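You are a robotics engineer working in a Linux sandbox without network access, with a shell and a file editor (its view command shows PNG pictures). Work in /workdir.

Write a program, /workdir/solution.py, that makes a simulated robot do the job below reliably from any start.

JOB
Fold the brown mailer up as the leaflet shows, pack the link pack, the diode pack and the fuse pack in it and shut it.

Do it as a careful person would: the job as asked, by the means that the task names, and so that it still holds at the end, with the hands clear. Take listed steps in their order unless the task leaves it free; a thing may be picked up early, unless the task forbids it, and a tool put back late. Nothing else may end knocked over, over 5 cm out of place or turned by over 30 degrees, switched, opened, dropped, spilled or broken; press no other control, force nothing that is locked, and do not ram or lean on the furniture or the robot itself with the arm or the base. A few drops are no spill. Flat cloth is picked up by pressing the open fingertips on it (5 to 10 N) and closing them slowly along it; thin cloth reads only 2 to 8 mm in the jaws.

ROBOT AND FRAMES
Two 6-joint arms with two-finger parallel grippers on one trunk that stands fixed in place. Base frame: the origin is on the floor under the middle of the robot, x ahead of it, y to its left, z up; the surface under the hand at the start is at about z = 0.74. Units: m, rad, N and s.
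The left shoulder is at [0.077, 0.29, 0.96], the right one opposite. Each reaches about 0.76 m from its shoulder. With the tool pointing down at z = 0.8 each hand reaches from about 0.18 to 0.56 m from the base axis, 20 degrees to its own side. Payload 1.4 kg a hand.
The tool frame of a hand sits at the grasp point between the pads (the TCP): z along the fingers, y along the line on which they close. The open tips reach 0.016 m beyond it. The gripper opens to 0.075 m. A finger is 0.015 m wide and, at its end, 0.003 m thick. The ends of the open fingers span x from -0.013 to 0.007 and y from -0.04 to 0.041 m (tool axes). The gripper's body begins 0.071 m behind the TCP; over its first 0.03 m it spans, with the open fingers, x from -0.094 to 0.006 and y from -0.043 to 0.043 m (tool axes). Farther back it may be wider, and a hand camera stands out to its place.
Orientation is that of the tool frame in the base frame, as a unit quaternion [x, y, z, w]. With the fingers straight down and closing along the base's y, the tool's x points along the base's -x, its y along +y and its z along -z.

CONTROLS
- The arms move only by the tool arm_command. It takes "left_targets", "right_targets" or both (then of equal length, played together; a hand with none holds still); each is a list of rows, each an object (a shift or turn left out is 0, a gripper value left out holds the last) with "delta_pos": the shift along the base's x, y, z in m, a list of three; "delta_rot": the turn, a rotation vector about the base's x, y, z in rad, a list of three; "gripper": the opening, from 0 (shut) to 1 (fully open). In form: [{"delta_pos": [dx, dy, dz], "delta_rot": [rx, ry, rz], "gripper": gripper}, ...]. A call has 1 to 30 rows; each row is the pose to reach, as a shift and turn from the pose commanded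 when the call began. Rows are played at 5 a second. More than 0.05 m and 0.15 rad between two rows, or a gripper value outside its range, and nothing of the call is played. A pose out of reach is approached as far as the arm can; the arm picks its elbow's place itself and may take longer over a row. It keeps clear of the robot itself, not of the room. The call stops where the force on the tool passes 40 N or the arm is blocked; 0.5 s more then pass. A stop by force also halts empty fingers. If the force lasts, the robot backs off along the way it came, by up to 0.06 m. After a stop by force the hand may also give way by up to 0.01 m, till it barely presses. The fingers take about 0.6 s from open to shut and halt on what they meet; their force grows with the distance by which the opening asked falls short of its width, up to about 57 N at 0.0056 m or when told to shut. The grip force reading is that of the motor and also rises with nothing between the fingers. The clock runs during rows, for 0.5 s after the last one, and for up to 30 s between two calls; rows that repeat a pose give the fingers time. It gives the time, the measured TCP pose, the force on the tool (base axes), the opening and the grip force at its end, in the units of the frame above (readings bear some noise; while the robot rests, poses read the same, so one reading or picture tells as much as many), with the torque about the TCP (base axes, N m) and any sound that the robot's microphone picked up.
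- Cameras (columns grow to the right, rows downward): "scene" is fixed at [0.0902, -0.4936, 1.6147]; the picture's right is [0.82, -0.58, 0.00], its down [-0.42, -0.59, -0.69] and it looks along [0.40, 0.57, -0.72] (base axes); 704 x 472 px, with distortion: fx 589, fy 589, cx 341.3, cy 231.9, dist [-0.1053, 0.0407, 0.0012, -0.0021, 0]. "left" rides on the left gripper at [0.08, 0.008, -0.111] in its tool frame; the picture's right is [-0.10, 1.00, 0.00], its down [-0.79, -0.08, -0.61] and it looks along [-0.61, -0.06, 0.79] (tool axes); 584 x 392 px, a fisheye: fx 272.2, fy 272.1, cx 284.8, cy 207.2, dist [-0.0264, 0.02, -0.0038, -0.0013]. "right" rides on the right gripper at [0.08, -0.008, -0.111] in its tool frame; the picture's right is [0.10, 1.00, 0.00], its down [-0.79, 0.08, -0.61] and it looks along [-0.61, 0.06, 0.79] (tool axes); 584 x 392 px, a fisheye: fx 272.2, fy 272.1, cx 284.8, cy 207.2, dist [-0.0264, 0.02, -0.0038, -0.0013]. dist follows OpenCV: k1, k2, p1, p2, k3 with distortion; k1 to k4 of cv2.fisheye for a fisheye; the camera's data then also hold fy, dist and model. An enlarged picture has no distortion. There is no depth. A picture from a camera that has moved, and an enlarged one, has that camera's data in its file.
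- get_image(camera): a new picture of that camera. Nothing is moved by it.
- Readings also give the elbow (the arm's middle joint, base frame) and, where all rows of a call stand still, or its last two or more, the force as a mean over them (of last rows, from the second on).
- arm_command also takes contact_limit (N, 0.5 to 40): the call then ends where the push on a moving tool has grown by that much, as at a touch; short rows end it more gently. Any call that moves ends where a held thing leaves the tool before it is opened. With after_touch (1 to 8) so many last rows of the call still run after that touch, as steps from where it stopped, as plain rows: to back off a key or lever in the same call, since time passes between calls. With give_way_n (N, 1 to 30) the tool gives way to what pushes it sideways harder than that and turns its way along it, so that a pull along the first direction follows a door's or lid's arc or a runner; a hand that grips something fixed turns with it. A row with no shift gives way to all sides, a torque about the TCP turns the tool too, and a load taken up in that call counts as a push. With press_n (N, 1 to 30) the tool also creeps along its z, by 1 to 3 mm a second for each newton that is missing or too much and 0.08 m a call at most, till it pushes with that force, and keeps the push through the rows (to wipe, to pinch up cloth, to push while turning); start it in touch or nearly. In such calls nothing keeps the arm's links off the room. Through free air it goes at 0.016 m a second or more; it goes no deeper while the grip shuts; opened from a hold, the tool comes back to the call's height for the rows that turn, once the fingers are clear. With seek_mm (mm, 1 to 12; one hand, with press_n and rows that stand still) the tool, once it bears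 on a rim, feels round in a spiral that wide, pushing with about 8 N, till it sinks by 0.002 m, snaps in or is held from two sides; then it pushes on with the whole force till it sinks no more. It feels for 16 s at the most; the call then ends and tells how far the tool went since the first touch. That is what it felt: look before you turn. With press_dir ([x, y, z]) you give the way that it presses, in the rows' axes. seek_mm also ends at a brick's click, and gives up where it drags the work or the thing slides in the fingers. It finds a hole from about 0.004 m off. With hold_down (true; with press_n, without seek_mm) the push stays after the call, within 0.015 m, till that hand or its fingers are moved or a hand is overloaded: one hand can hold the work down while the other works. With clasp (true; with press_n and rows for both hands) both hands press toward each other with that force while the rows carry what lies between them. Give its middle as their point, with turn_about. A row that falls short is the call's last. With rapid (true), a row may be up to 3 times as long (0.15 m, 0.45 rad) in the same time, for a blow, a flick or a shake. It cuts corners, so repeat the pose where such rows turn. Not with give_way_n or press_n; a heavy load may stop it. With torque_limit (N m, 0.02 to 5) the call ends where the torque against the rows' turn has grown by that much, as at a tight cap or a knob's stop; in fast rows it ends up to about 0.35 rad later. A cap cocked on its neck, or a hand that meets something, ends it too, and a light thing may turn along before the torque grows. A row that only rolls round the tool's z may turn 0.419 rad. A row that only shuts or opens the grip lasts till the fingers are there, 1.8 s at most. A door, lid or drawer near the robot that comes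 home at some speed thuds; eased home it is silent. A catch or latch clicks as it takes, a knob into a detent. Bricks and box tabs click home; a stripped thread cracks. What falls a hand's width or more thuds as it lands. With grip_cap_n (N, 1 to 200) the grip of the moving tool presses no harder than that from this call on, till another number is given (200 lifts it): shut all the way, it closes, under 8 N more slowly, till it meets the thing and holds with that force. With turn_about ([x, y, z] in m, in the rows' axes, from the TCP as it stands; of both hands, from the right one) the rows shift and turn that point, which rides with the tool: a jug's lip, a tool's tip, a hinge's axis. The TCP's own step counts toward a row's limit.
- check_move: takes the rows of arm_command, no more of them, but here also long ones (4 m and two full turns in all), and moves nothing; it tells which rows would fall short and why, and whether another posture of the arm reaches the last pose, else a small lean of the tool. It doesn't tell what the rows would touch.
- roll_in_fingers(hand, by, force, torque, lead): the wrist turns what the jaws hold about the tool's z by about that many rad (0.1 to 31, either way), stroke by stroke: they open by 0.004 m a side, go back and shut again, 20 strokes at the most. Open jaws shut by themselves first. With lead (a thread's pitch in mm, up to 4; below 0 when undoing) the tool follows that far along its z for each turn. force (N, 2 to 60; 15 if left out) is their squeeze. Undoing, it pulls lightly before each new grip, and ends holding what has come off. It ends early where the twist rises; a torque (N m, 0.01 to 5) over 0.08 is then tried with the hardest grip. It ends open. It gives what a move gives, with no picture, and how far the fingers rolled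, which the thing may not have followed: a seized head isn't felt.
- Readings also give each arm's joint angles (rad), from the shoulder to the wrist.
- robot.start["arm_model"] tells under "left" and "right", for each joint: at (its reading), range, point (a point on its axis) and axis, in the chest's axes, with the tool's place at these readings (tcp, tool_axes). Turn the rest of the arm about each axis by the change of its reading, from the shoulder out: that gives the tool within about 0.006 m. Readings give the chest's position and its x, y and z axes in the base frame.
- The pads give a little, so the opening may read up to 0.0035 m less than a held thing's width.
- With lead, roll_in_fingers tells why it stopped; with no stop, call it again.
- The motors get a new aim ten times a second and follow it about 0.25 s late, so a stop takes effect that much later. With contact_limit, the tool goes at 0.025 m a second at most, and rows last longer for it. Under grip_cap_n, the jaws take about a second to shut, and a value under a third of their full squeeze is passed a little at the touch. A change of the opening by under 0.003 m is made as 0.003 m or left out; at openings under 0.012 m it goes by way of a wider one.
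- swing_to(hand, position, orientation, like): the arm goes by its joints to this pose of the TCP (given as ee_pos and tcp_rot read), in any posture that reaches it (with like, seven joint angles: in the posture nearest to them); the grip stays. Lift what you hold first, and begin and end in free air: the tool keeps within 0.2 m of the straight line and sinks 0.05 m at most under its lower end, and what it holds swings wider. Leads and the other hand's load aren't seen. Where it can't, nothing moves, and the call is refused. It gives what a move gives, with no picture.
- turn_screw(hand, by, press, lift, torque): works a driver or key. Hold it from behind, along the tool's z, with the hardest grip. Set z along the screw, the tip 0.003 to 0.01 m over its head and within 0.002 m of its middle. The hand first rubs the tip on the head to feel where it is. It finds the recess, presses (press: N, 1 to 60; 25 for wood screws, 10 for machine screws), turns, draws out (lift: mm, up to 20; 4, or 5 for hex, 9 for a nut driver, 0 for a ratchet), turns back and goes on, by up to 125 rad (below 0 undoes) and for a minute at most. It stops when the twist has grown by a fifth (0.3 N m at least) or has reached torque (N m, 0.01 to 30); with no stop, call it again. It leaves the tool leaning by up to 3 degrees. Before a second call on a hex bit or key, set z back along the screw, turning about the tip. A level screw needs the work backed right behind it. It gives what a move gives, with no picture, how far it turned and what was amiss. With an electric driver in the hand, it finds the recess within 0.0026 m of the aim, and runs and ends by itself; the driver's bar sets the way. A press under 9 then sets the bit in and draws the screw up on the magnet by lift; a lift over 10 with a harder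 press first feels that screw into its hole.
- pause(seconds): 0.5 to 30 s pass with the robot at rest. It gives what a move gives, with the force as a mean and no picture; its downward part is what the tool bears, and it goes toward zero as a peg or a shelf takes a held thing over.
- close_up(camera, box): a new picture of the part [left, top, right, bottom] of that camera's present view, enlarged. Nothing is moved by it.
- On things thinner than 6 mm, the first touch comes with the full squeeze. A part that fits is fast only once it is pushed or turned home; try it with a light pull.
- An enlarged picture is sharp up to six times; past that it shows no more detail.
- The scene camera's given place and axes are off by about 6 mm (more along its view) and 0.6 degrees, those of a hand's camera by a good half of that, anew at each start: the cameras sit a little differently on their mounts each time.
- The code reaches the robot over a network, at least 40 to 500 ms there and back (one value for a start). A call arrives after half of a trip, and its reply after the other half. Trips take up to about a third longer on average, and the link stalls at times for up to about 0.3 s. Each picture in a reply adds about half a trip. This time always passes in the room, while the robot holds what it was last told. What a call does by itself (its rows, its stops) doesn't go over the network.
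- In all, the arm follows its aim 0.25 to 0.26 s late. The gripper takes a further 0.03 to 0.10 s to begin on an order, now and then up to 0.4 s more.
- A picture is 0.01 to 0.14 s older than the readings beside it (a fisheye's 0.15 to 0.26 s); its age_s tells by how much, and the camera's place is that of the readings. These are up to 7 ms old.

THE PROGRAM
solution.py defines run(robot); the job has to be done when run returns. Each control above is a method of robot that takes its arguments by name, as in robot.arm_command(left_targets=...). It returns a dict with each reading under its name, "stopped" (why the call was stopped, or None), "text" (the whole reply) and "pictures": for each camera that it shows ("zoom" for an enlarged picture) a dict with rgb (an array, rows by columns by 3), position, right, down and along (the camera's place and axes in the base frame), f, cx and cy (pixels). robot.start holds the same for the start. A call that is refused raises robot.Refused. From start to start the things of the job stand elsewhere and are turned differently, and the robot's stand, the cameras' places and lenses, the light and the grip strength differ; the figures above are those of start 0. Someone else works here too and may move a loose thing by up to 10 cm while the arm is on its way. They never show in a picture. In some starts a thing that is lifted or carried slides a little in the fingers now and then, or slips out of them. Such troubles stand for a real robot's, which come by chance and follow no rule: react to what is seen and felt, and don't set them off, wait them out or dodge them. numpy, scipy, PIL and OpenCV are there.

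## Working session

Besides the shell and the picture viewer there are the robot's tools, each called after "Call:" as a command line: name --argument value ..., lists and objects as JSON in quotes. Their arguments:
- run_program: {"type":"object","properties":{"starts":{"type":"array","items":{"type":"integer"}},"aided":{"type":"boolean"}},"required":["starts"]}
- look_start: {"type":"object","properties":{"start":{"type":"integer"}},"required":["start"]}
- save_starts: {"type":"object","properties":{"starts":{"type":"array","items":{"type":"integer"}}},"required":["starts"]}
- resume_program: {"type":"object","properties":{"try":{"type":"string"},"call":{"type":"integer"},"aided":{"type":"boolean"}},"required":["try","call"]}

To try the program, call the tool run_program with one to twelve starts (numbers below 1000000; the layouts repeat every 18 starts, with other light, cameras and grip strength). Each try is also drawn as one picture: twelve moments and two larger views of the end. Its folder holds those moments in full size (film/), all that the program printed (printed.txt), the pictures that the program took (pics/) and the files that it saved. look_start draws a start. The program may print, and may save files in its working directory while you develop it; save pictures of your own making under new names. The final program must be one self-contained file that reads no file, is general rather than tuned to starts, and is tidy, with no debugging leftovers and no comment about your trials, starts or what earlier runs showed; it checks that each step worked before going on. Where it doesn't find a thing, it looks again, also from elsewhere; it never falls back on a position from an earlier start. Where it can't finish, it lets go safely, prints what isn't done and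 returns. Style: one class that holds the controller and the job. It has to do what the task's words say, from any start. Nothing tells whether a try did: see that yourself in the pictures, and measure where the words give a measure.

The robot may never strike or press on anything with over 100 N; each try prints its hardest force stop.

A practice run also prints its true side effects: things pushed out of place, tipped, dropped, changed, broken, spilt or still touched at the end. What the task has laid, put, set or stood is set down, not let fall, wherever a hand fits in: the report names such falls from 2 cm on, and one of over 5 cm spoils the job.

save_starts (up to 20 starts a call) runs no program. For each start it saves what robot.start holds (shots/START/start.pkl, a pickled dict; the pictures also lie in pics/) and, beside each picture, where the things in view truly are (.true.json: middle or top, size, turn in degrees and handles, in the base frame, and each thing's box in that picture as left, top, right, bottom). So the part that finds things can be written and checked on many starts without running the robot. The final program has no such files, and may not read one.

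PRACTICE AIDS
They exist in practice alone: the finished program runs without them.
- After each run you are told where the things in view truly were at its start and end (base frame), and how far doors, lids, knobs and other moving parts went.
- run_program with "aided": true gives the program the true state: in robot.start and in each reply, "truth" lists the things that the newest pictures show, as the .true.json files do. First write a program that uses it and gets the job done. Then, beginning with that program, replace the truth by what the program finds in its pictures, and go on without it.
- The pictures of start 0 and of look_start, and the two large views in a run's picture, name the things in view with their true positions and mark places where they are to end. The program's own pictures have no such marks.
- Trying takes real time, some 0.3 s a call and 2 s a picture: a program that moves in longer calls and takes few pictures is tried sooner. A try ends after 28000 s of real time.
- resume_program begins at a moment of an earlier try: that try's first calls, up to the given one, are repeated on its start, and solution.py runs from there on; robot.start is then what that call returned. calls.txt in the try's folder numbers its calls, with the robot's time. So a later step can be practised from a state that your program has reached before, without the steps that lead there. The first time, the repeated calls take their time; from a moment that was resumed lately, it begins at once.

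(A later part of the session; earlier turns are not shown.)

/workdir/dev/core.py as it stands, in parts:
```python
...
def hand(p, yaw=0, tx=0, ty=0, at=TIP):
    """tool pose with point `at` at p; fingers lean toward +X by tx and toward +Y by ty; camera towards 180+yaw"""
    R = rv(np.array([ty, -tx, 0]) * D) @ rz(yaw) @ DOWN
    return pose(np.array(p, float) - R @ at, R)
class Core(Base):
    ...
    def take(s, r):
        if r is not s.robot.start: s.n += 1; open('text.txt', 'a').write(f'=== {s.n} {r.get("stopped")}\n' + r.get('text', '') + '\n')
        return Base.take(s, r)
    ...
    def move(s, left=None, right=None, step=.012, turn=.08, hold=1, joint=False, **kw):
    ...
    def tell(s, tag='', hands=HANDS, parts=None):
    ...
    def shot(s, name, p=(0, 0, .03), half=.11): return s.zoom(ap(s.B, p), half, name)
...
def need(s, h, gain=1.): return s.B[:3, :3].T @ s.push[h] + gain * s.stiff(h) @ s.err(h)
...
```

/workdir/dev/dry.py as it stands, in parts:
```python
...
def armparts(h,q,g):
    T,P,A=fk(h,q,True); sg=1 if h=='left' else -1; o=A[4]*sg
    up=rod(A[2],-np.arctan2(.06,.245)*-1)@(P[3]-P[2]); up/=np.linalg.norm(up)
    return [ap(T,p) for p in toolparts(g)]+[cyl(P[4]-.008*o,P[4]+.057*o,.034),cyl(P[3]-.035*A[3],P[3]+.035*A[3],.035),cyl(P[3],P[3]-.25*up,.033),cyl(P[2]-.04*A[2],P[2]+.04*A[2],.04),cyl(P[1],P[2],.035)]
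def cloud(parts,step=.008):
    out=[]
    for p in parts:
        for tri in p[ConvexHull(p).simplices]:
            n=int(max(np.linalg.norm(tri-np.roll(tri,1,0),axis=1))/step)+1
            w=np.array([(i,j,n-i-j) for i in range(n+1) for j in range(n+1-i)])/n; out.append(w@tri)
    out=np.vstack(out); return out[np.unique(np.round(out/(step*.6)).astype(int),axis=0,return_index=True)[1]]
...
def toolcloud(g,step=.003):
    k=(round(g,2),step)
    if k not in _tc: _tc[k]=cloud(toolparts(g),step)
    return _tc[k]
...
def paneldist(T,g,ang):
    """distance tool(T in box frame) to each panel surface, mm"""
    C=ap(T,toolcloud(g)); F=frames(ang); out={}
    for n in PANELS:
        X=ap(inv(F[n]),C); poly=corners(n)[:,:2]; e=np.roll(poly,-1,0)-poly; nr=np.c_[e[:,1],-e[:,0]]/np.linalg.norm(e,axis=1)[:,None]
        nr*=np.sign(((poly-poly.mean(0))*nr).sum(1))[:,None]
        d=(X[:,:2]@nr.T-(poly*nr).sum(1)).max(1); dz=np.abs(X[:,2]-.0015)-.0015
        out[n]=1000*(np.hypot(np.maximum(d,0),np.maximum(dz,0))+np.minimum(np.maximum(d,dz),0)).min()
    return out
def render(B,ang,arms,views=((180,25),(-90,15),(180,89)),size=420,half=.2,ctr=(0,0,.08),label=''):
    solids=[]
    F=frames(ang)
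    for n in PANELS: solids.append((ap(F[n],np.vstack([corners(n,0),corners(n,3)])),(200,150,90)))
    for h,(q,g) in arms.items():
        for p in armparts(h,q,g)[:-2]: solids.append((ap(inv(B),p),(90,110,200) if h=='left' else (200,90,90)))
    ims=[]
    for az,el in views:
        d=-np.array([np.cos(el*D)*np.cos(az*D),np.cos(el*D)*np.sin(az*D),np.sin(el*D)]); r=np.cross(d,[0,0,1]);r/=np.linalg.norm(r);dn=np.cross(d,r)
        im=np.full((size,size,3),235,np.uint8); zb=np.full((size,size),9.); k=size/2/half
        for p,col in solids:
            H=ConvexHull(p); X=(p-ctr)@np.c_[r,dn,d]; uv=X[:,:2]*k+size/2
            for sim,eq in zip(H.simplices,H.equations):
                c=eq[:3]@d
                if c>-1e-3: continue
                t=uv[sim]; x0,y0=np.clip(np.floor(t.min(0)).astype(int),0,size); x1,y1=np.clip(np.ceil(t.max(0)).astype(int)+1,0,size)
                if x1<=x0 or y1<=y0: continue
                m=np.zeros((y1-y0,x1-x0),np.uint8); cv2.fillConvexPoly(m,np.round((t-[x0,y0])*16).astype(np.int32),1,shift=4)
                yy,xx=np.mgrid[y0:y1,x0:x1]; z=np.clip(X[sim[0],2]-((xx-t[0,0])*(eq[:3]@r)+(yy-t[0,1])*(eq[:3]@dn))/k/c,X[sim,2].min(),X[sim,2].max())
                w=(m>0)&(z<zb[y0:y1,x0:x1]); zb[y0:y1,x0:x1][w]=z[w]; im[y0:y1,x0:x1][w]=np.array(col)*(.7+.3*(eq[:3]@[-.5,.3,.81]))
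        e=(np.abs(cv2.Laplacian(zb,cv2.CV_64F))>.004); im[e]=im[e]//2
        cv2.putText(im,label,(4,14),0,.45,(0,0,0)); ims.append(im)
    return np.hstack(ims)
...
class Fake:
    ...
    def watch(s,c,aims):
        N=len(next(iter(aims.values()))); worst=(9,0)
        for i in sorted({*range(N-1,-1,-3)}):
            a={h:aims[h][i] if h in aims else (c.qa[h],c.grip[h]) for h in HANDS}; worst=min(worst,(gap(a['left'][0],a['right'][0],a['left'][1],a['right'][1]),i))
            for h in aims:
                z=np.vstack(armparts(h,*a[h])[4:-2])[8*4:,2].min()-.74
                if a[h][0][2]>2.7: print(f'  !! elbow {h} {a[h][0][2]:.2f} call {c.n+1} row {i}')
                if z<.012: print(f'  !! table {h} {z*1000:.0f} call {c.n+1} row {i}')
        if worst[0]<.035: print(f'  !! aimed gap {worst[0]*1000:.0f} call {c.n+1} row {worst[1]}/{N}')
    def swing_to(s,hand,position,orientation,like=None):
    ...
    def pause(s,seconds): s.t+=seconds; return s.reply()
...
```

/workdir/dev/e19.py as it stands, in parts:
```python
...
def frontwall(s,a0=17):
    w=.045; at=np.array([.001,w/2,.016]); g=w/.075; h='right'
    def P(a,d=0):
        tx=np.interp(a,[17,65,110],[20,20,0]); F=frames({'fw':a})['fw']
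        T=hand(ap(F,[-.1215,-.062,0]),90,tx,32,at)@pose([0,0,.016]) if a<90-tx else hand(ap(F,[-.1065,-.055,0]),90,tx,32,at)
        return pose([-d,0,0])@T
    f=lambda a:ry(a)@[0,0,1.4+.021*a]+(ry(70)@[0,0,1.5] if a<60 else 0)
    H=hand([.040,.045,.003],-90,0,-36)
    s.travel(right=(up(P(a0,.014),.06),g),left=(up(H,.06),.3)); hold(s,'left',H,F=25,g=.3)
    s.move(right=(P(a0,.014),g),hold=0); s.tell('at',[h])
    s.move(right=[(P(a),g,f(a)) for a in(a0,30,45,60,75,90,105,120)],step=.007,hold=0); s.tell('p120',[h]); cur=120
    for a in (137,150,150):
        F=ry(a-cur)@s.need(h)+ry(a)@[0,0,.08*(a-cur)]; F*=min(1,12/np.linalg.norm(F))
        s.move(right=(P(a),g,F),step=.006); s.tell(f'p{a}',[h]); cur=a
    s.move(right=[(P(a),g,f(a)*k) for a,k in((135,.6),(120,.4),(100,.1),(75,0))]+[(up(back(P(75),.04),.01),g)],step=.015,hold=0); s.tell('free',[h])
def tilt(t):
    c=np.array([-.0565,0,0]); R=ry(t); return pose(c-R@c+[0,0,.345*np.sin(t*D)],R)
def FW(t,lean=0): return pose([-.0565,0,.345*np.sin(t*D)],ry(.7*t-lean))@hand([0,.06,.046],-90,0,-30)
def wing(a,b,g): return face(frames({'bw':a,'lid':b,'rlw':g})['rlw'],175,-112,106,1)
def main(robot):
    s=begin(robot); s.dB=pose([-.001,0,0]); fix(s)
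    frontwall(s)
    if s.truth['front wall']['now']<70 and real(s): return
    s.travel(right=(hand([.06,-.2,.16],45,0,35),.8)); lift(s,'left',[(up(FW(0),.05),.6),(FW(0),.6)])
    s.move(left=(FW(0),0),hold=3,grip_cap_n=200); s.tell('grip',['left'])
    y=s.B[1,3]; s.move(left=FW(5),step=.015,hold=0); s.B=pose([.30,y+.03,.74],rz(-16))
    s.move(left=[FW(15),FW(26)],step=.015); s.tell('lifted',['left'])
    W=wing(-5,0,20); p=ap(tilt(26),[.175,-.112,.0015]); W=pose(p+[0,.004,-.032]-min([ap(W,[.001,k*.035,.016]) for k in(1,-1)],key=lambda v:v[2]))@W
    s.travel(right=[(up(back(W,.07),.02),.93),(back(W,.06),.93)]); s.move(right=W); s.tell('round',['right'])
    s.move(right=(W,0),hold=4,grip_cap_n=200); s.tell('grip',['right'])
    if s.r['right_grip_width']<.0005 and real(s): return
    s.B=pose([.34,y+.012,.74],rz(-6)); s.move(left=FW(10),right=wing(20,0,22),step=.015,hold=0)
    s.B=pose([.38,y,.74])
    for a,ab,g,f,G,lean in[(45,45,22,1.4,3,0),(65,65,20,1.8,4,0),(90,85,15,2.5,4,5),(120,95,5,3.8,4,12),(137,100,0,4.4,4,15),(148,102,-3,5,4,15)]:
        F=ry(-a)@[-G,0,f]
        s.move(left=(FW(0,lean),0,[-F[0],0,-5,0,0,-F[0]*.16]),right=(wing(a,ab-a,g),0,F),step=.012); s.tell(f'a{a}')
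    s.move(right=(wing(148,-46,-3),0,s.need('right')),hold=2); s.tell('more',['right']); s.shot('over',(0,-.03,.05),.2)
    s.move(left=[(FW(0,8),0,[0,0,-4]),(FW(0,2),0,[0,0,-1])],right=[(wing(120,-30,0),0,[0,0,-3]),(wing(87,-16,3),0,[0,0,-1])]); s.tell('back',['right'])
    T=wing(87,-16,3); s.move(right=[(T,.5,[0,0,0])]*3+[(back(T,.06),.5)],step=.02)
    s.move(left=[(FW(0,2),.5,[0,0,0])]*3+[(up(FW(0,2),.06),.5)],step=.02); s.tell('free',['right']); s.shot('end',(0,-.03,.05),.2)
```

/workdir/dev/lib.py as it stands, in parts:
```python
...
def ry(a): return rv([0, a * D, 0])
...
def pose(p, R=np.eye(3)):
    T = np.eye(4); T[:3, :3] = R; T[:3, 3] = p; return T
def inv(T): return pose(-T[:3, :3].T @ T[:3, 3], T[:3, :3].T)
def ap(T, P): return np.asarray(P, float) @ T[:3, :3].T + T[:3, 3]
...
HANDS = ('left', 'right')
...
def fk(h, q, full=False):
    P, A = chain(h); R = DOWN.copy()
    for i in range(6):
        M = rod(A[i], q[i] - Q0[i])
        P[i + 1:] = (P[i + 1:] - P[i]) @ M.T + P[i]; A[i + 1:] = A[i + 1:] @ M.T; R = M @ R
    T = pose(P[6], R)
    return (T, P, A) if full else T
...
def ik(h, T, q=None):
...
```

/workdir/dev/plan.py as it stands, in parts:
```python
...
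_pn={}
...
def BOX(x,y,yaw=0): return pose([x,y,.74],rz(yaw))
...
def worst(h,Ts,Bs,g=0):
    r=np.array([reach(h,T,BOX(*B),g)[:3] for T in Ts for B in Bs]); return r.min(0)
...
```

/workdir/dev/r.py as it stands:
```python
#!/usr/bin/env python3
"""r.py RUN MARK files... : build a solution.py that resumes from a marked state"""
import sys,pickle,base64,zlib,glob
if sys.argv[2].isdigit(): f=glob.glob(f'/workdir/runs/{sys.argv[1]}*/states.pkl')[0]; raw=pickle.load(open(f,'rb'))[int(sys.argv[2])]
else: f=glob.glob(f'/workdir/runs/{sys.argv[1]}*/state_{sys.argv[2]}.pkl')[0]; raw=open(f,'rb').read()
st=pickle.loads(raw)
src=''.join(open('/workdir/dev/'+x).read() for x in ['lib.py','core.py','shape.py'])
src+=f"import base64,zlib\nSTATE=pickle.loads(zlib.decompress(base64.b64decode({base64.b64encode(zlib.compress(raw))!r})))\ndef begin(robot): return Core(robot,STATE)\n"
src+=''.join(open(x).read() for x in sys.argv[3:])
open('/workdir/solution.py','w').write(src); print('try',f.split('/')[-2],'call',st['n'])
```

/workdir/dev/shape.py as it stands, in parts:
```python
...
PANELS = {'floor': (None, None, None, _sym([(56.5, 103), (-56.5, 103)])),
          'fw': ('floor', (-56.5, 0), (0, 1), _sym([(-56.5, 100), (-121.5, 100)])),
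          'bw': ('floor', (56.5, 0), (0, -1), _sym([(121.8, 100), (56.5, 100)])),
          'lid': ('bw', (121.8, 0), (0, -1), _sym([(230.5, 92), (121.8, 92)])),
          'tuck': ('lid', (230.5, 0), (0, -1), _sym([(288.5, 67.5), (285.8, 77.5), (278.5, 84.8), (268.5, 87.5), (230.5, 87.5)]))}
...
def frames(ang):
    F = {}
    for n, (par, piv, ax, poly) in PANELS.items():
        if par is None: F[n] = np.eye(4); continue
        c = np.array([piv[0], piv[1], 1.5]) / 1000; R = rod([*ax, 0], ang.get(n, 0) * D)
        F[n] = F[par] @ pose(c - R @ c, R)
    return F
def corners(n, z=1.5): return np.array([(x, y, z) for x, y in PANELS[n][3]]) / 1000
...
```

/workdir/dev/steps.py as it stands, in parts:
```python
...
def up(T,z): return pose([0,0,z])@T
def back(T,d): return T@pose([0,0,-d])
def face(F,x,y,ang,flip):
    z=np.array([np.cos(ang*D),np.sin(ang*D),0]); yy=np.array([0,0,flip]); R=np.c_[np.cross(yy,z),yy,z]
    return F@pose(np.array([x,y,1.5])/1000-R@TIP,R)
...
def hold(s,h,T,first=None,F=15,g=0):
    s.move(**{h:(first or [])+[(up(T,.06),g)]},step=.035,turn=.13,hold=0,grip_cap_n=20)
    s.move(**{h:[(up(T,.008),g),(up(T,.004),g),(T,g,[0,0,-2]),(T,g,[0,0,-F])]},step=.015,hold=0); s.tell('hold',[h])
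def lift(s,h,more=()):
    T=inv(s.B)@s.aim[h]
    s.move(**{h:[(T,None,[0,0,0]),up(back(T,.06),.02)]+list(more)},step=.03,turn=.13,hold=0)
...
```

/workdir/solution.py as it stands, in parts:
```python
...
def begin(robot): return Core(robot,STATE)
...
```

```bash
cd /workdir; python3 - <<'EOF'
s=open('dev/e19.py').read()
a=s.index("    for a in (137,150,150):"); b=s.index("def tilt")
s=s[:a]+'''    def rest(a):
        s.move(right=[(P(b),g,f(b)*k) for b,k in((a-15,.6),(a-30,.4),(a-50,.1),(a-75,0))],step=.015,hold=2); s.tell('rest',[h])
    rest(120); s.move(right=[(P(a),g,f(a)) for a in(75,90,105,120)],step=.007,hold=0); s.tell('again',[h]); s.take(s.robot.pause(seconds=8)); s.tell('held',[h]); rest(120)
    s.move(right=[(P(a),g,f(a)) for a in(75,90,105,120)],step=.007,hold=0)
    for a in (137,150,150):
        F=ry(a-cur)@s.need(h)+ry(a)@[0,0,.08*(a-cur)]; F*=min(1,12/np.linalg.norm(F))
        s.move(right=(P(a),g,F),step=.006); cur=a
    s.tell('p150',[h]); rest(150); s.move(right=[(P(a),g,f(a)) for a in(90,105,120,135)]+[(P(150),g,F)],step=.007); s.tell('again',[h]); s.take(s.robot.pause(seconds=8)); s.tell('held',[h]); rest(150)
    s.move(right=[(up(back(P(75),.04),.01),g)],step=.015,hold=0)
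'''+s[b:]
a=s.index("    for a,ab,g,f,G,lean"); 
s=s[:a]+'''    s.move(left=FW(0),right=wing(42,0,22),step=.015); s.tell('down')
    H=hand([-.012,-.02,.003],-90,8,-33)
    s.move(left=[(FW(0),.3)]*3+[(up(FW(0),.045),.3),(up(H,.085),0)],step=.025,hold=0); hold(s,'left',H,F=25)
    push=lambda a,f,g=1:ry(-a)@[-g,0,f]
    for a,ab,g,f in[(65,65,20,1.8),(90,80,15,2.6),(110,85,10,3.4),(125,88,5,4.2)]:
        s.move(right=(wing(a,ab-a,g),0,push(a,f)),step=.012); s.tell(f'a{a}',['right'])
    s.move(right=(wing(125,-37,5),0,[-.5,0,-7])); s.tell('V',['right'])
    lift(s,'left',[hand([-.08,.2,.16],-60,15,-25)]); s.tell('alone',['right'])
    for a,ab,g,V in[(137,105,-3,6),(148,118,-12,6)]:
        s.move(right=(wing(a,ab-a,g),0,[0,0,-V]),step=.008); s.tell(f'a{a}',['right'])
    s.move(right=(wing(148,-30,-12),0,[0,0,-10]),hold=2); s.tell('more',['right']); s.shot('over',(0,-.03,.05),.2)
    s.move(right=[(wing(120,-20,0),0,[0,0,-5]),(wing(95,-14,3),0,[0,0,-2])]); s.tell('back',['right'])
    T=wing(95,-14,3); s.move(right=[(T,.5,[0,0,0])]*3+[(back(T,.06),.5)],step=.02); s.tell('free',['right']); s.shot('end',(0,-.03,.05),.2)
'''
open('dev/e20.py','w').write(s)
EOF
dev/r.py 022 12 dev/steps.py dev/e20.py; python3 dev/dry.py 0
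```

```text
try 022_start0 call 12
  !! aimed gap 35 call 24 row 1/2
  !! aimed gap 35 call 25 row 0/1
  !! aimed gap 35 call 27 row 11/12
dry ok, t= 111
```

Call:
resume_program --try "022_start0" --call 12 --aided true

```text
start 0: the program ran to its end; ended at 39 s after 4 calls; force stops 1, the hardest at 40 N; side effects: mailer is still touched; picture: runs/030_start0/film.png
truly, at the start (base frame, m): brown mailer middle [0.42, 0.045, 0.741], turned -96.0 degrees; link pack middle [0.505, -0.244, 0.748], turned 4.0 degrees; brown mailer inside top [0.424, 0.045, 0.743], turned -96.0 degrees; diode pack middle [0.607, -0.185, 0.748], turned 57.0 degrees; fuse pack middle [0.552, 0.317, 0.748], turned -154.0 degrees; brown mailer left front ear middle [0.346, 0.178, 0.741], turned to -0.0 degrees (shut 90.0, open 0.0); brown mailer front wall middle [0.332, 0.054, 0.741], turned to 0.0 degrees (shut 90.0, open 0.0); brown mailer left outer wall middle [0.434, 0.181, 0.741], turned to -0.0 degrees (shut 90.0, open 0.0); brown mailer left wall top middle [0.438, 0.216, 0.741], turned to 0.0 degrees (shut 90.0, open 0.0); brown mailer left inner wall middle [0.441, 0.251, 0.741], turned to 0.0 degrees (shut 90.0, open 0.0); brown mailer right front ear middle [0.321, -0.07, 0.741], turned to -0.0 degrees (shut 90.0, open 0.0); two-stud strip middle [0.36, -0.405, 0.745], turned -5.0 degrees; brown mailer left back ear middle [0.52, 0.161, 0.741], turned to 0.0 degrees (shut 90.0, open 0.0); brown mailer back wall middle [0.509, 0.036, 0.741], turned to -0.0 degrees (shut 90.0, open 0.0); brown mailer right outer wall middle [0.407, -0.09, 0.741], turned to -0.0 degrees (shut 90.0, open 0.0); three-stud strip middle [0.4, -0.35, 0.745], turned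 1.0 degrees
truly, at the end (base frame, m): brown mailer middle [0.388, 0.042, 0.741], turned -92.0 degrees; link pack middle [0.505, -0.244, 0.748], turned 4.0 degrees; brown mailer inside top [0.392, 0.042, 0.743], turned -92.0 degrees; diode pack middle [0.607, -0.185, 0.748], turned 57.0 degrees; fuse pack middle [0.552, 0.317, 0.748], turned -154.0 degrees; brown mailer right front ear middle [0.297, -0.079, 0.751], turned to 0.0 degrees (shut 90.0, open 0.0); brown mailer back wall middle [0.477, 0.039, 0.741], turned to 0.0 degrees (shut 90.0, open 0.0); brown mailer front wall middle [0.301, 0.046, 0.751], turned to 17.0 degrees (shut 90.0, open 0.0); brown mailer left back ear middle [0.48, 0.164, 0.742], turned to 0.0 degrees (shut 90.0, open 0.0); brown mailer left outer wall middle [0.393, 0.178, 0.742], turned to 0.1 degrees (shut 90.0, open 0.0); brown mailer left wall top middle [0.395, 0.214, 0.742], turned to 0.1 degrees (shut 90.0, open 0.0); brown mailer right outer wall middle [0.383, -0.093, 0.742], turned to 0.1 degrees (shut 90.0, open 0.0); brown mailer left front ear middle [0.307, 0.171, 0.751], turned to 0.0 degrees (shut 90.0, open 0.0); brown mailer lid middle [0.564, 0.036, 0.742], turned to 0.0 degrees (shut 90.0, open 0.0); brown mailer left lid wing middle [0.569, 0.152, 0.742], turned to 0.0 degrees (shut 90.0, open 0.0); brown mailer right wall top middle [0.382, -0.129, 0.742], turned to 0.1 degrees (shut 90.0, open 0.0)
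truly, parts that move: brown mailer left front ear turns from 90 (shut) to 0 (open) degrees: -0 at the start, -0 to -0 on the way, 0 at the end; brown mailer front wall turns from 90 (shut) to 0 (open) degrees: 0 at the start, 0 to 17 on the way, 17 at the end; brown mailer left outer wall turns from 90 (shut) to 0 (open) degrees: -0 at the start, -0 to 0.1 on the way, 0.1 at the end; brown mailer left wall top turns from 90 (shut) to 0 (open) degrees: 0 at the start, 0 to 0.1 on the way, 0.1 at the end; brown mailer left inner wall turns from 90 (shut) to 0 (open) degrees: 0 at the start, 0 to 0 on the way, -0 at the end; brown mailer right front ear turns from 90 (shut) to 0 (open) degrees: -0 at the start, -0 to -0 on the way, 0 at the end; brown mailer left back ear turns from 90 (shut) to 0 (open) degrees: 0 at the start, 0 to 0 on the way, 0 at the end; brown mailer back wall turns from 90 (shut) to 0 (open) degrees: -0 at the start, -0.1 to -0 on the way, 0 at the end
#15 hold l tip=[30.1 48. -3.9] e=[-9.9 3. -6.9] F=[0.5 -0.7 -22.5] w=21.8,0.1 box=[1 0],0,t0 fw=17
STOPPED stopped in row 6 (right hand): the force on the tool passed its limit at 40 N (the readings are from after the stop); the commanded pose is now the measured one
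#16 STOP l tip=[35.4 43.9 5. ] e=[0. 0. 0.] F=[0. 0. 0.] w=21.8,0.1 r tip=[-112.1 -61. 13.9] e=[0. 0. 0.] F=[0. 0. 0.] w=43.8,0.1 box=[1 0],0,t0 fw=17
```

```bash
cd /workdir; cut -c1-170 runs/030_start0/printed.txt | head -16
```

```text
#15 hold l tip=[30.1 48. -3.9] e=[-9.9 3. -6.9] F=[0.5 -0.7 -22.5] w=21.8,0.1 box=[1 0],0,t0 fw=17
STOPPED stopped in row 6 (right hand): the force on the tool passed its limit at 40 N (the readings are from after the stop); the commanded pose is now the measured one
#16 STOP l tip=[35.4 43.9 5. ] e=[0. 0. 0.] F=[0. 0. 0.] w=21.8,0.1 r tip=[-112.1 -61. 13.9] e=[0. 0. 0.] F=[0. 0. 0.] w=43.8,0.1 box=[1 0],0,t0 fw=17
```

```bash
cd /workdir
cat >> dev/steps.py <<'EOF'
def soft(T,g=None,d=(0,0,1)): return [(pose(np.array(d)*z)@T,g) for z in(.012,.007,.003,0)]
EOF
sed -i 's/@pose(\[0,0,.016\]) if a<90-tx/@pose([0,0,np.interp(a,[17,30],[.012,.016])]) if a<90-tx/; s/s.move(right=(P(a0,.014),g),hold=0)/s.move(right=soft(P(a0,.014),g),step=.02,hold=0)/' dev/e20.py; dev/r.py 022 12 dev/steps.py dev/e20.py; python3 dev/dry.py 0
```

```text
try 022_start0 call 12
  !! aimed gap 35 call 24 row 1/2
  !! aimed gap 35 call 25 row 0/1
  !! aimed gap 35 call 27 row 11/12
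dry ok, t= 111
```

Call:
resume_program --try "022_start0" --call 12 --aided true

```text
start 0: the program ran to its end; ended at 143 s after 44 calls; force stops 0; side effects: mailer right dust is still touched; picture: runs/031_start0/film.png
truly, at the start (base frame, m): brown mailer middle [0.42, 0.045, 0.741], turned -96.0 degrees; link pack middle [0.505, -0.244, 0.748], turned 4.0 degrees; brown mailer inside top [0.424, 0.045, 0.743], turned -96.0 degrees; diode pack middle [0.607, -0.185, 0.748], turned 57.0 degrees; fuse pack middle [0.552, 0.317, 0.748], turned -154.0 degrees; brown mailer left front ear middle [0.346, 0.178, 0.741], turned to -0.0 degrees (shut 90.0, open 0.0); brown mailer front wall middle [0.332, 0.054, 0.741], turned to 0.0 degrees (shut 90.0, open 0.0); brown mailer left outer wall middle [0.434, 0.181, 0.741], turned to -0.0 degrees (shut 90.0, open 0.0); brown mailer left wall top middle [0.438, 0.216, 0.741], turned to 0.0 degrees (shut 90.0, open 0.0); brown mailer left inner wall middle [0.441, 0.251, 0.741], turned to 0.0 degrees (shut 90.0, open 0.0); brown mailer right front ear middle [0.321, -0.07, 0.741], turned to -0.0 degrees (shut 90.0, open 0.0); two-stud strip middle [0.36, -0.405, 0.745], turned -5.0 degrees; brown mailer left back ear middle [0.52, 0.161, 0.741], turned to 0.0 degrees (shut 90.0, open 0.0); brown mailer back wall middle [0.509, 0.036, 0.741], turned to -0.0 degrees (shut 90.0, open 0.0); brown mailer right outer wall middle [0.407, -0.09, 0.741], turned to -0.0 degrees (shut 90.0, open 0.0); three-stud strip middle [0.4, -0.35, 0.745], turned 1.0 degrees
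truly, at the end (base frame, m): brown mailer middle [0.357, 0.023, 0.741], turned -94.0 degrees; link pack middle [0.505, -0.244, 0.748], turned 4.0 degrees; brown mailer inside top [0.361, 0.023, 0.743], turned -94.0 degrees; diode pack middle [0.607, -0.185, 0.748], turned 57.0 degrees; fuse pack middle [0.552, 0.317, 0.748], turned -154.0 degrees; brown mailer right lid wing middle [0.454, -0.1, 0.851], turned to 2.1 degrees (shut 90.0, open 0.0); brown mailer right back ear middle [0.419, -0.106, 0.769], turned to 0.0 degrees (shut 90.0, open 0.0); brown mailer lid middle [0.462, 0.016, 0.851], turned to 5.2 degrees (shut 90.0, open 0.0); brown mailer right wall top middle [0.346, -0.149, 0.742], turned to 0.1 degrees (shut 90.0, open 0.0); brown mailer right outer wall middle [0.348, -0.113, 0.742], turned to 0.1 degrees (shut 90.0, open 0.0); brown mailer tuck flap middle [0.493, 0.014, 0.929], turned to -1.2 degrees (shut 90.0, open 0.0); brown mailer right inner wall middle [0.344, -0.184, 0.742], turned to -0.0 degrees (shut 90.0, open 0.0); brown mailer left front ear middle [0.301, 0.151, 0.772], turned to -14.4 degrees (shut 90.0, open 0.0); brown mailer left inner wall middle [0.37, 0.23, 0.742], turned to -0.0 degrees (shut 90.0, open 0.0); brown mailer back wall middle [0.428, 0.018, 0.771], turned to 63.5 degrees (shut 90.0, open 0.0); brown mailer right front ear middle [0.285, -0.097, 0.772], turned to -14.4 degrees (shut 90.0, open 0.0)
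truly, parts that move: brown mailer left front ear turns from 90 (shut) to 0 (open) degrees: -0 at the start, -31.2 to -0 on the way, -14.4 at the end; brown mailer front wall turns from 90 (shut) to 0 (open) degrees: 0 at the start, 0 to 147.9 on the way, 86.9 at the end; brown mailer left outer wall turns from 90 (shut) to 0 (open) degrees: -0 at the start, -0 to 2.7 on the way, 0.7 at the end; brown mailer left wall top turns from 90 (shut) to 0 (open) degrees: 0 at the start, 0 to 0.1 on the way, 0.1 at the end; brown mailer left inner wall turns from 90 (shut) to 0 (open) degrees: 0 at the start, 0 to 0 on the way, -0 at the end; brown mailer right front ear turns from 90 (shut) to 0 (open) degrees: -0 at the start, -31.2 to -0 on the way, -14.4 at the end; brown mailer left back ear turns from 90 (shut) to 0 (open) degrees: 0 at the start, 0 to 0.1 on the way, 0 at the end; brown mailer back wall turns from 90 (shut) to 0 (open) degrees: -0 at the start, -0.1 to 121.7 on the way, 63.5 at the end
8,0.1 box=[2 0],0,t0 lfe=-14 fw=88 rfe=-14
#33 grip l tip=[-60.7 63. 42.5] e=[-4.2 3. -3.5] F=[-0. 0. 0.1] w=2.6,56.8 box=[-2 0],0,t0 lfe=-14 fw=90 rfe=-14
#35 lifted l tip=[-41. 60.7 190.5] e=[1.1 0.7 -4.4] F=[0.4 0.5 3.5] w=2.6,56.7 box=[1 -3],0,t27 lfe=-14 fw=80 rfe=-14 bw=1
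#37 round r tip=[155.1 -95.4 53.5] e=[0. 0.6 1.7] F=[0. 0. -0.2] w=69.8,0.1 box=[0 -3],0,t28 lfe=-14 fw=80 bw=1 lid=2
#38 grip r tip=[151.6 -95.6 50.1] e=[-3.5 0.4 -1.7] F=[0.1 0.1 -0.1] w=2.2,57.1 box=[-5 -3],1,t35 lfe=-14 fw=74 bw=9 lid=18 rlw=21
#40 down l tip=[-67.5 57.5 43.3] e=[-11. -2.5 -2.7] F=[1.6 -0.7 -4.2] w=2.6,56.0 r tip=[137.5 -106. 94.6] e=[-2. 4.6 8.3] F=[0.5 0.2 -2.4] w=2.2,57.1 box=[-14 -8],-2,t15 lfe=-14 fw=107 low=3 bw=8 lid=16 rlw=19
#43 hold l tip=[-15.4 -19.5 -2.8] e=[-3.4 0.5 -5.8] F=[0.2 0.1 -23.4] w=0.0,43.9 box=[-4 -16],1,t0 lfe=-14 fw=88 low=1 rfe=-14 bw=40 lid=4 rlw=24
#44 a65 r tip=[103.2 -108.8 111.1] e=[2.9 2. -0.7] F=[-0.8 -0.5 -0.2] w=2.2,57.1 box=[-4 -16],1,t0 lfe=-14 fw=88 low=1 rfe=-14 bw=62 lid=6 rlw=21
#45 a90 r tip=[66.8 -109.8 122.6] e=[6.2 1.5 2.5] F=[-3.5 -1.9 0.8] w=2.2,57.4 box=[-4 -16],1,t0 lfe=-14 fw=88 low=1 rfe=-14 bw=82 lid=1 rlw=16
#46 a110 r tip=[49.2 -110. 122.9] e=[13.8 1.7 6.7] F=[-5.1 -2.9 -0.5] w=2.2,57.3 box=[-4 -16],1,t0 lfe=-14 fw=88 low=1 rfe=-14 bw=90 rlw=12 tf=-2
#47 a125 r tip=[44.9 -109.9 121.2] e=[25.8 2. 13. ] F=[-8.1 -5.1 -2.8] w=2.2,56.9 box=[-4 -16],1,t0 lfe=-14 fw=88 low=1 rfe=-14 bw=90 lid=5 rlw=9 tf=-14
#48 V r tip=[46.4 -111.3 120.1] e=[27.3 0.6 11.8] F=[-5.7 -3.5 -6.1] w=2.2,57.0 box=[-4 -17],1,t0 lfe=-14 fw=88 low=1 rfe=-14 bw=88 lid=7 rlw=8 tf=-14
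#49 alone r tip=[43.1 -112.4 120.8] e=[24. -0.5 12.6] F=[-5. -3.2 -6.6] w=2.2,56.8 box=[2 -14],-3,t1 lfe=-14 fw=87 rfe=-14 bw=89 row=1 lid=8 rlw=3 tf=-1
#50 a137 r tip=[14.3 -112.1 117.7] e=[18.3 -0.1 20. ] F=[-1.5 1.1 -5.8] w=2.2,56.9 box=[-11 -20],4,t0 fw=87 rfe=-14 bw=102 row=1 lid=10 rlw=1 tf=-1
#51 a148 r tip=[-8. -109.9 106.6] e=[12.2 1.6 21.6] F=[0. 2.2 -9. ] w=2.2,56.6 box=[-11 -16],6,t0 fw=87 rfe=-14 bw=115 row=1 lid=8 rlw=-7 tf=-1
#52 more r tip=[-14.9 -110.5 102.5] e=[5.2 1. 17.5] F=[1.1 2.3 -12.1] w=2.2,56.6 box=[-12 -16],6,t0 fw=87 rfe=-14 bw=122 row=1 lid=1 rlw=-7 tf=-1
#54 back r tip=[60.8 -111.8 120.3] e=[2.7 0.2 1. ] F=[-1.5 -1.1 -0.6] w=2.2,57.0 box=[-16 -17],1,t1 lfe=-14 rfe=-14 bw=77 row=1 lid=5 rlw=4 tf=-1
#55 free r tip=[60.8 -172.6 132.5] e=[3.1 -3. -3.6] F=[-0.1 0. 0.9] w=37.1,0.0 box=[-23 -19],-4,t0 lfe=-14 rfe=-14 bw=64 lid=5 rlw=2 tf=-1
```

```bash
cd /workdir; cut -c1-170 runs/031_start0/printed.txt | head -16
```

```text
#15 hold l tip=[29.9 47.8 -4. ] e=[-10.1 2.8 -7. ] F=[0.5 -0.7 -22.4] w=21.8,0.0 box=[1 0],0,t0 fw=17
#16 at r tip=[-111.2 -60.9 14. ] e=[-3.2 -3. -2.9] F=[0.2 0.3 -0.1] w=43.8,0.0 box=[1 0],0,t0 fw=17
#17 p120 r tip=[-14.7 -54.4 42.6] e=[-4.4 0.6 -3. ] F=[1.5 -2.2 3.4] w=44.2,2.1 box=[1 0],0,t0 fw=120
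#18 rest r tip=[-79.9 -57.4 38.2] e=[-2.7 -1.6 -2.9] F=[0.1 0.2 -0.1] w=43.8,0.0 box=[1 0],0,t0 fw=60
#19 again r tip=[-15.2 -55.4 41.9] e=[-4.9 -0.4 -3.6] F=[1.9 -1.5 2.5] w=44.2,1.2 box=[1 0],0,t0 fw=120
#20 held r tip=[-14.8 -55.2 42.1] e=[-4.5 -0.2 -3.5] F=[2.2 -0.8 0.7] w=44.2,1.4 box=[2 0],0,t0 fw=120
#21 rest r tip=[-79.3 -58.3 38. ] e=[-2.2 -2.5 -3. ] F=[0.1 0.1 0.7] w=43.8,0.2 box=[2 0],0,t0 fw=70
#25 p150 r tip=[1.8 -55. 29.8] e=[-6.8 -0. 2. ] F=[7. 1.3 -8.1] w=44.5,3.9 box=[2 0],0,t0 lfe=-18 fw=144 rfe=-18
#26 rest r tip=[-49.6 -56.5 57.2] e=[-0.5 0.2 2. ] F=[0.4 0.5 -0.6] w=43.8,0.2 box=[2 0],0,t0 lfe=-6 fw=81 rfe=-6
#27 again r tip=[4.8 -56.1 30.6] e=[-3.8 -1.1 2.8] F=[6.8 1.9 -8.9] w=44.5,3.2 box=[2 0],0,t0 lfe=-21 fw=145 rfe=-21
#28 held r tip=[6.5 -55.5 28.8] e=[-2. -0.5 1. ] F=[6.5 1.7 -8.5] w=44.5,3.1 box=[2 0],0,t0 lfe=-31 fw=148 rfe=-31
#29 rest r tip=[-49.3 -56.7 56.7] e=[-0.2 -0. 1.6] F=[0.6 0.7 -1.1] w=43.8,0.1 box=[2 0],0,t0 lfe=-14 fw=88 rfe=-14
#33 grip l tip=[-60.7 63. 42.5] e=[-4.2 3. -3.5] F=[-0. 0. 0.1] w=2.6,56.8 box=[-2 0],0,t0 lfe=-14 fw=90 rfe=-14
#35 lifted l tip=[-41. 60.7 190.5] e=[1.1 0.7 -4.4] F=[0.4 0.5 3.5] w=2.6,56.7 box=[1 -3],0,t27 lfe=-14 fw=80 rfe=-14 bw=1
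#37 round r tip=[155.1 -95.4 53.5] e=[0. 0.6 1.7] F=[0. 0. -0.2] w=69.8,0.1 box=[0 -3],0,t28 lfe=-14 fw=80 bw=1 lid=2
#38 grip r tip=[151.6 -95.6 50.1] e=[-3.5 0.4 -1.7] F=[0.1 0.1 -0.1] w=2.2,57.1 box=[-5 -3],1,t35 lfe=-14 fw=74 bw=9 lid=18 rlw=21
```

```bash
cd /workdir
python3 - <<'EOF'
s=open('dev/dry.py').read()
s=s.replace("        if worst[0]<.035","""        ang=getattr(c,'ang',None)
        if ang is not None:
            F=frames(ang)
            for h in HANDS:
                q,g=aims[h][-1] if h in aims else (c.qa[h],c.grip[h]); T=fk(h,q); L=toolcloud(g,.006); P=armparts(h,q,g)[-5:-2]
                C=ap(inv(c.B),np.vstack([ap(T,L[L[:,2]<-.016]),cloud(P,.012)])); d={n:pdist(C,F,n).min() for n in PANELS if n not in getattr(c,'held',())}
                d={n:round(v) for n,v in d.items() if v<6}
                if d: print(f'  .. near {h} call {c.n+1}',d)
        if worst[0]<.033""")
s=s.replace("def render(","""_pn={}
for n in PANELS:
    poly=corners(n)[:,:2]; e=np.roll(poly,-1,0)-poly; nr=np.c_[e[:,1],-e[:,0]]/np.linalg.norm(e,axis=1)[:,None]
    nr*=np.sign(((poly-poly.mean(0))*nr).sum(1))[:,None]; _pn[n]=(nr,(poly*nr).sum(1))
def pdist(C,F,n):
    X=ap(inv(F[n]),C); nr,c=_pn[n]; d=(X[:,:2]@nr.T-c).max(1); dz=np.abs(X[:,2]-.0015)-.0015
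    return 1000*(np.hypot(np.maximum(d,0),np.maximum(dz,0))+np.minimum(np.maximum(d,dz),0))
def render(""")
open('dev/dry.py','w').write(s)
EOF
cat > /tmp/t1.py <<'EOF'
exec(open('/workdir/dev/plan.py').read())
for X,Y,tx,ty in[(-.012,-.02,8,-33),(-.005,0,12,-38),(0,.01,15,-40),(-.01,.02,8,-42),(.005,0,20,-35),(-.01,.03,10,-42)]:
    H=hand([X,Y,.003],-90,tx,ty); out=[]
    for B in[BOX(.38,0),BOX(.38,.09)]:
        q,e=ik('left',B@H); L=toolcloud(0,.006); C=ap(inv(B),np.vstack([ap(B@H,L[L[:,2]<-.016]),cloud(armparts('left',q,0)[-5:-2],.012)]))
        for a,ab in[(110,80),(120,85)]:
            F=frames({'bw':a,'lid':ab-a,'fw':87}); out.append({n:round(v) for n in PANELS if (v:=pdist(C,F,n).min())<14})
    print(X,Y,tx,ty,round(q[2],2),out)
EOF
python3 /tmp/t1.py
```

```text
-0.012 -0.02 8 -33 2.24 [{'fw': -1, 'tuck': 8}, {'fw': -1, 'lid': 4, 'tuck': -1}, {'fw': -1, 'tuck': -1}, {'fw': -1, 'lid': 4, 'tuck': -1}]
-0.005 0 12 -38 2.37 [{'fw': -1, 'bw': 14, 'lid': 12, 'tuck': 14}, {'fw': -1, 'bw': 12, 'lid': 2, 'tuck': -1}, {'fw': -1, 'bw': 14, 'lid': 12, 'tuck': 3}, {'fw': -1, 'bw': 12, 'lid': 2, 'tuck': -1}]
0 0.01 15 -40 2.43 [{'fw': -1, 'bw': 13, 'lid': 11}, {'fw': -1, 'bw': 11, 'lid': 1, 'tuck': -1, 'llw': 11}, {'fw': -1, 'bw': 13, 'lid': 11, 'tuck': 8}, {'fw': -1, 'bw': 11, 'lid': 1, 'tuck': -1, 'llw': 11}]
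-0.01 0.02 8 -42 2.37 [{'fw': -1, 'bw': 11, 'lid': 10, 'tuck': 1, 'lfe': 9, 'llw': 13}, {'fw': -1, 'bw': 6, 'lid': 0, 'tuck': -1, 'lfe': 9, 'llw': 3}, {'fw': -1, 'bw': 11, 'lid': 4, 'tuck': -1, 'lfe': 9, 'llw': 8}, {'fw': -1, 'bw': 6, 'lid': -1, 'tuck': -1, 'lfe': 9, 'llw': 3}]
0.005 0 20 -35 2.43 [{'fw': -1, 'lfe': 12}, {'fw': -1, 'lid': 4, 'tuck': 10, 'lfe': 12}, {'fw': -1, 'lfe': 12}, {'fw': -1, 'lid': 4, 'tuck': 1, 'lfe': 12}]
-0.01 0.03 10 -42 2.41 [{'fw': -1, 'bw': 13, 'lid': 13, 'tuck': 8, 'lfe': 2, 'llw': 13}, {'fw': -1, 'bw': 9, 'lid': 3, 'tuck': -1, 'lfe': 2, 'lbe': 11, 'llw': 3}, {'fw': -1, 'bw': 13, 'lid': 7, 'tuck': 0, 'lfe': 2, 'llw': 12}, {'fw': -1, 'bw': 9, 'lid': 3, 'tuck': -1, 'lfe': 2, 'lbe': 11, 'llw': 3}]
```

```bash
cd /workdir; cat > dev/e21.py <<'EOF'
def wing(a,b,g): return face(frames({'bw':a,'lid':b,'rlw':g})['rlw'],175,-112,106,1)
def FW(t,lean=0): return pose([-.0565,0,.345*np.sin(t*D)],ry(.7*t-lean))@hand([0,.06,.046],-90,0,-30)
def main(robot):
    s=begin(robot); s.held=('rlw',)
    H=hand([-.005,-.015,.003],-90,10,-20); s.ang={'fw':87,'bw':42}
    s.move(left=[(FW(0),.3)]*3+[(up(FW(0),.045),.3),(up(H,.085),0)],step=.025,hold=0); hold(s,'left',H,F=25)
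    push=lambda a,f,g=1:ry(-a)@[-g,0,f]
    s.ang={'fw':87,'bw':100,'lid':-25}
    s.move(right=[(wing(a,ab-a,g),0,push(a,f,G)) for a,ab,g,f,G in[(65,62,20,1.8,1),(85,72,15,2.8,2),(100,75,12,3.6,7)]],step=.012); s.tell('a100',['right'])
    s.move(right=(wing(100,-25,12),0,[-2.2,0,-9])); s.tell('V',['right'])
    lift(s,'left',[hand([-.08,.2,.16],-60,15,-25)]); s.tell('alone',['right']); f=2.6
    for a,ab,g,G,df in[(110,108,0,8,0),(125,116,-7,6,1.3),(138,118,-10,4,1),(150,118,-12,3,1),(150,118,-12,3,1)]:
        s.ang={'fw':87,'bw':a,'lid':ab-a}
        f=min(f+df,11); s.move(right=(wing(a,ab-a,g),0,push(a,f,G)),step=.008); s.tell(f'a{a} {f:.1f}',['right']); f=max(f,s.need('right',.7)@push(a,1,0))
    s.move(right=(wing(150,-32,-12),0,push(150,min(f,11),3))); s.take(robot.pause(seconds=5)); s.tell('held',['right']); s.shot('over',(0,-.03,.05),.2)
    s.ang={'fw':87,'bw':87,'lid':-12}
    s.move(right=[(wing(125,-22,-3),0,[0,0,-6]),(wing(105,-16,0),0,[0,0,-5]),(wing(87,-12,3),0,[0,0,-2])]); s.tell('back',['right'])
    T=wing(87,-12,3); s.move(right=[(T,.7,[0,0,0])]*3+[(back(T,.08),.7)],step=.02); s.tell('free',['right']); s.shot('end',(0,-.03,.05),.2)
EOF
dev/r.py 031 40 dev/steps.py dev/e21.py; python3 dev/dry.py 0
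```

```text
try 031_start0 call 40
  .. near left call 43 {'fw': 3}
  .. near left call 44 {'fw': 3}
  .. near left call 45 {'fw': 3}
dry ok, t= 36
```

Call:
resume_program --try "031_start0" --call 40 --aided true

```text
start 0: the program ran to its end; ended at 149 s after 17 calls; force stops 0; side effects: none; picture: runs/032_start0/film.png
truly, at the start (base frame, m): brown mailer middle [0.42, 0.045, 0.741], turned -96.0 degrees; link pack middle [0.505, -0.244, 0.748], turned 4.0 degrees; brown mailer inside top [0.424, 0.045, 0.743], turned -96.0 degrees; diode pack middle [0.607, -0.185, 0.748], turned 57.0 degrees; fuse pack middle [0.552, 0.317, 0.748], turned -154.0 degrees; brown mailer left front ear middle [0.346, 0.178, 0.741], turned to -0.0 degrees (shut 90.0, open 0.0); brown mailer front wall middle [0.332, 0.054, 0.741], turned to 0.0 degrees (shut 90.0, open 0.0); brown mailer left outer wall middle [0.434, 0.181, 0.741], turned to -0.0 degrees (shut 90.0, open 0.0); brown mailer left wall top middle [0.438, 0.216, 0.741], turned to 0.0 degrees (shut 90.0, open 0.0); brown mailer left inner wall middle [0.441, 0.251, 0.741], turned to 0.0 degrees (shut 90.0, open 0.0); brown mailer right front ear middle [0.321, -0.07, 0.741], turned to -0.0 degrees (shut 90.0, open 0.0); two-stud strip middle [0.36, -0.405, 0.745], turned -5.0 degrees; brown mailer left back ear middle [0.52, 0.161, 0.741], turned to 0.0 degrees (shut 90.0, open 0.0); brown mailer back wall middle [0.509, 0.036, 0.741], turned to -0.0 degrees (shut 90.0, open 0.0); brown mailer right outer wall middle [0.407, -0.09, 0.741], turned to -0.0 degrees (shut 90.0, open 0.0); three-stud strip middle [0.4, -0.35, 0.745], turned 1.0 degrees
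truly, at the end (base frame, m): brown mailer middle [0.334, 0.026, 0.742], turned -93.0 degrees; link pack middle [0.505, -0.244, 0.748], turned 4.0 degrees; brown mailer inside top [0.338, 0.026, 0.743], turned -93.0 degrees; diode pack middle [0.607, -0.185, 0.748], turned 57.0 degrees; fuse pack middle [0.552, 0.317, 0.748], turned -154.0 degrees; brown mailer right lid wing middle [0.446, -0.096, 0.832], turned to 1.4 degrees (shut 90.0, open 0.0); brown mailer right back ear middle [0.409, -0.103, 0.759], turned to 0.4 degrees (shut 90.0, open 0.0); brown mailer left front ear middle [0.277, 0.153, 0.772], turned to -14.4 degrees (shut 90.0, open 0.0); brown mailer tuck flap middle [0.467, 0.019, 0.915], turned to 0.5 degrees (shut 90.0, open 0.0); brown mailer left inner wall middle [0.345, 0.233, 0.742], turned to 0.0 degrees (shut 90.0, open 0.0); brown mailer lid middle [0.453, 0.019, 0.832], turned to 46.6 degrees (shut 90.0, open 0.0); brown mailer left wall top middle [0.343, 0.198, 0.742], turned to 0.1 degrees (shut 90.0, open 0.0); brown mailer right wall top middle [0.325, -0.146, 0.742], turned to 0.1 degrees (shut 90.0, open 0.0); brown mailer right inner wall middle [0.323, -0.181, 0.742], turned to -0.1 degrees (shut 90.0, open 0.0); brown mailer left outer wall middle [0.341, 0.162, 0.742], turned to 0.0 degrees (shut 90.0, open 0.0); brown mailer right outer wall middle [0.327, -0.11, 0.742], turned to -0.0 degrees (shut 90.0, open 0.0)
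truly, parts that move: brown mailer left front ear turns from 90 (shut) to 0 (open) degrees: -0 at the start, -31.2 to -0 on the way, -14.4 at the end; brown mailer front wall turns from 90 (shut) to 0 (open) degrees: 0 at the start, 0 to 147.9 on the way, 87.5 at the end; brown mailer left outer wall turns from 90 (shut) to 0 (open) degrees: -0 at the start, -0 to 2.7 on the way, 0 at the end; brown mailer left wall top turns from 90 (shut) to 0 (open) degrees: 0 at the start, 0 to 0.1 on the way, 0.1 at the end; brown mailer left inner wall turns from 90 (shut) to 0 (open) degrees: 0 at the start, 0 to 0 on the way, 0 at the end; brown mailer right front ear turns from 90 (shut) to 0 (open) degrees: -0 at the start, -31.2 to -0 on the way, -14.4 at the end; brown mailer left back ear turns from 90 (shut) to 0 (open) degrees: 0 at the start, 0 to 0.1 on the way, 0.1 at the end; brown mailer back wall turns from 90 (shut) to 0 (open) degrees: -0 at the start, -0.1 to 80.6 on the way, 35.4 at the end
#43 hold l tip=[-9.2 -13.6 -3.3] e=[-4.2 1.4 -6.3] F=[0.7 0.7 -22.4] w=0.0,44.2 box=[-5 -14],1,t0 lfe=-14 fw=88 low=1 rfe=-14 bw=40 lid=4 rlw=24
#44 a100 r tip=[67.8 -108.1 120.5] e=[12.9 3.5 2.2] F=[-5.2 -3.3 -4.2] w=2.2,57.2 box=[-5 -14],1,t0 lfe=-14 fw=88 low=1 rfe=-14 bw=81 lid=1 rlw=13
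#45 V r tip=[67.4 -107.9 120.5] e=[12.5 3.6 2.2] F=[-5.4 -3.4 -4.8] w=2.2,56.9 box=[-5 -14],1,t0 lfe=-14 fw=88 low=1 rfe=-14 bw=81 lid=1 rlw=13
#46 alone r tip=[46. -110.8 112.1] e=[-8.9 0.7 -6.2] F=[-1.6 -1.1 -3.8] w=2.2,57.3 box=[-44 -5],-7,t0 lfe=-14 rfe=-14 bw=60 lid=14 rlw=5
#47 a110 2.6 r tip=[12.6 -113.4 107.2] e=[-5.1 -1.4 -6.3] F=[0.3 0.2 -3.5] w=2.2,56.6 box=[-63 -9],-3,t3 lfe=-14 bw=50 row=3 lid=54 rlw=-4
#48 a125 3.9 r tip=[0.4 -111.6 103.4] e=[2.5 0.2 -0.5] F=[-1.9 -1.5 -3.4] w=2.2,56.7 box=[-69 -13],-1,t2 rfe=-14 bw=50 row=2 lid=65 rlw=-8
#49 a138 5.1 r tip=[-8.1 -112.6 91. ] e=[5.9 -0.9 -2.8] F=[-1.5 -1.1 -5. ] w=2.2,56.9 box=[-91 -25],4,t0 rfe=-14 bw=39 row=1 lid=80 rlw=-6
#50 a150 6.1 r tip=[-15.1 -115.6 75.1] e=[6.3 -4.1 -8. ] F=[-1.1 0.2 -4.6] w=2.2,56.9 box=[-103 -24],2,t14 rfe=-14 bw=36 row=2 lid=96 rlw=-11
#51 a150 7.1 r tip=[-19.9 -117.8 69. ] e=[1.5 -6.2 -14.1] F=[-0.9 0.5 -4.3] w=2.2,56.7 box=[-106 -22],-1,t20 lfe=-14 rfe=-14 bw=36 row=2 lid=101 rlw=-13
#53 held r tip=[-21.7 -117.9 67.3] e=[-0.3 -6.3 -15.8] F=[-0.8 0.1 -3.6] w=2.2,57.4 box=[-107 -22],-2,t23 lfe=-14 rfe=-14 bw=36 row=2 lid=102 rlw=-14
#55 back r tip=[73.3 -116.1 102.7] e=[0.6 -4.1 -15.7] F=[-0.6 -0.9 2.1] w=2.2,57.0 box=[-46 -17],-3,t4 lfe=-14 bw=35 row=1 lid=42 rlw=1
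#56 free r tip=[77. -192.5 137.4] e=[2.5 -3.7 -3.3] F=[0. 0. 0.] w=52.8,0.0 box=[-46 -16],-3,t0 lfe=-14 lid=47 rlw=1
```

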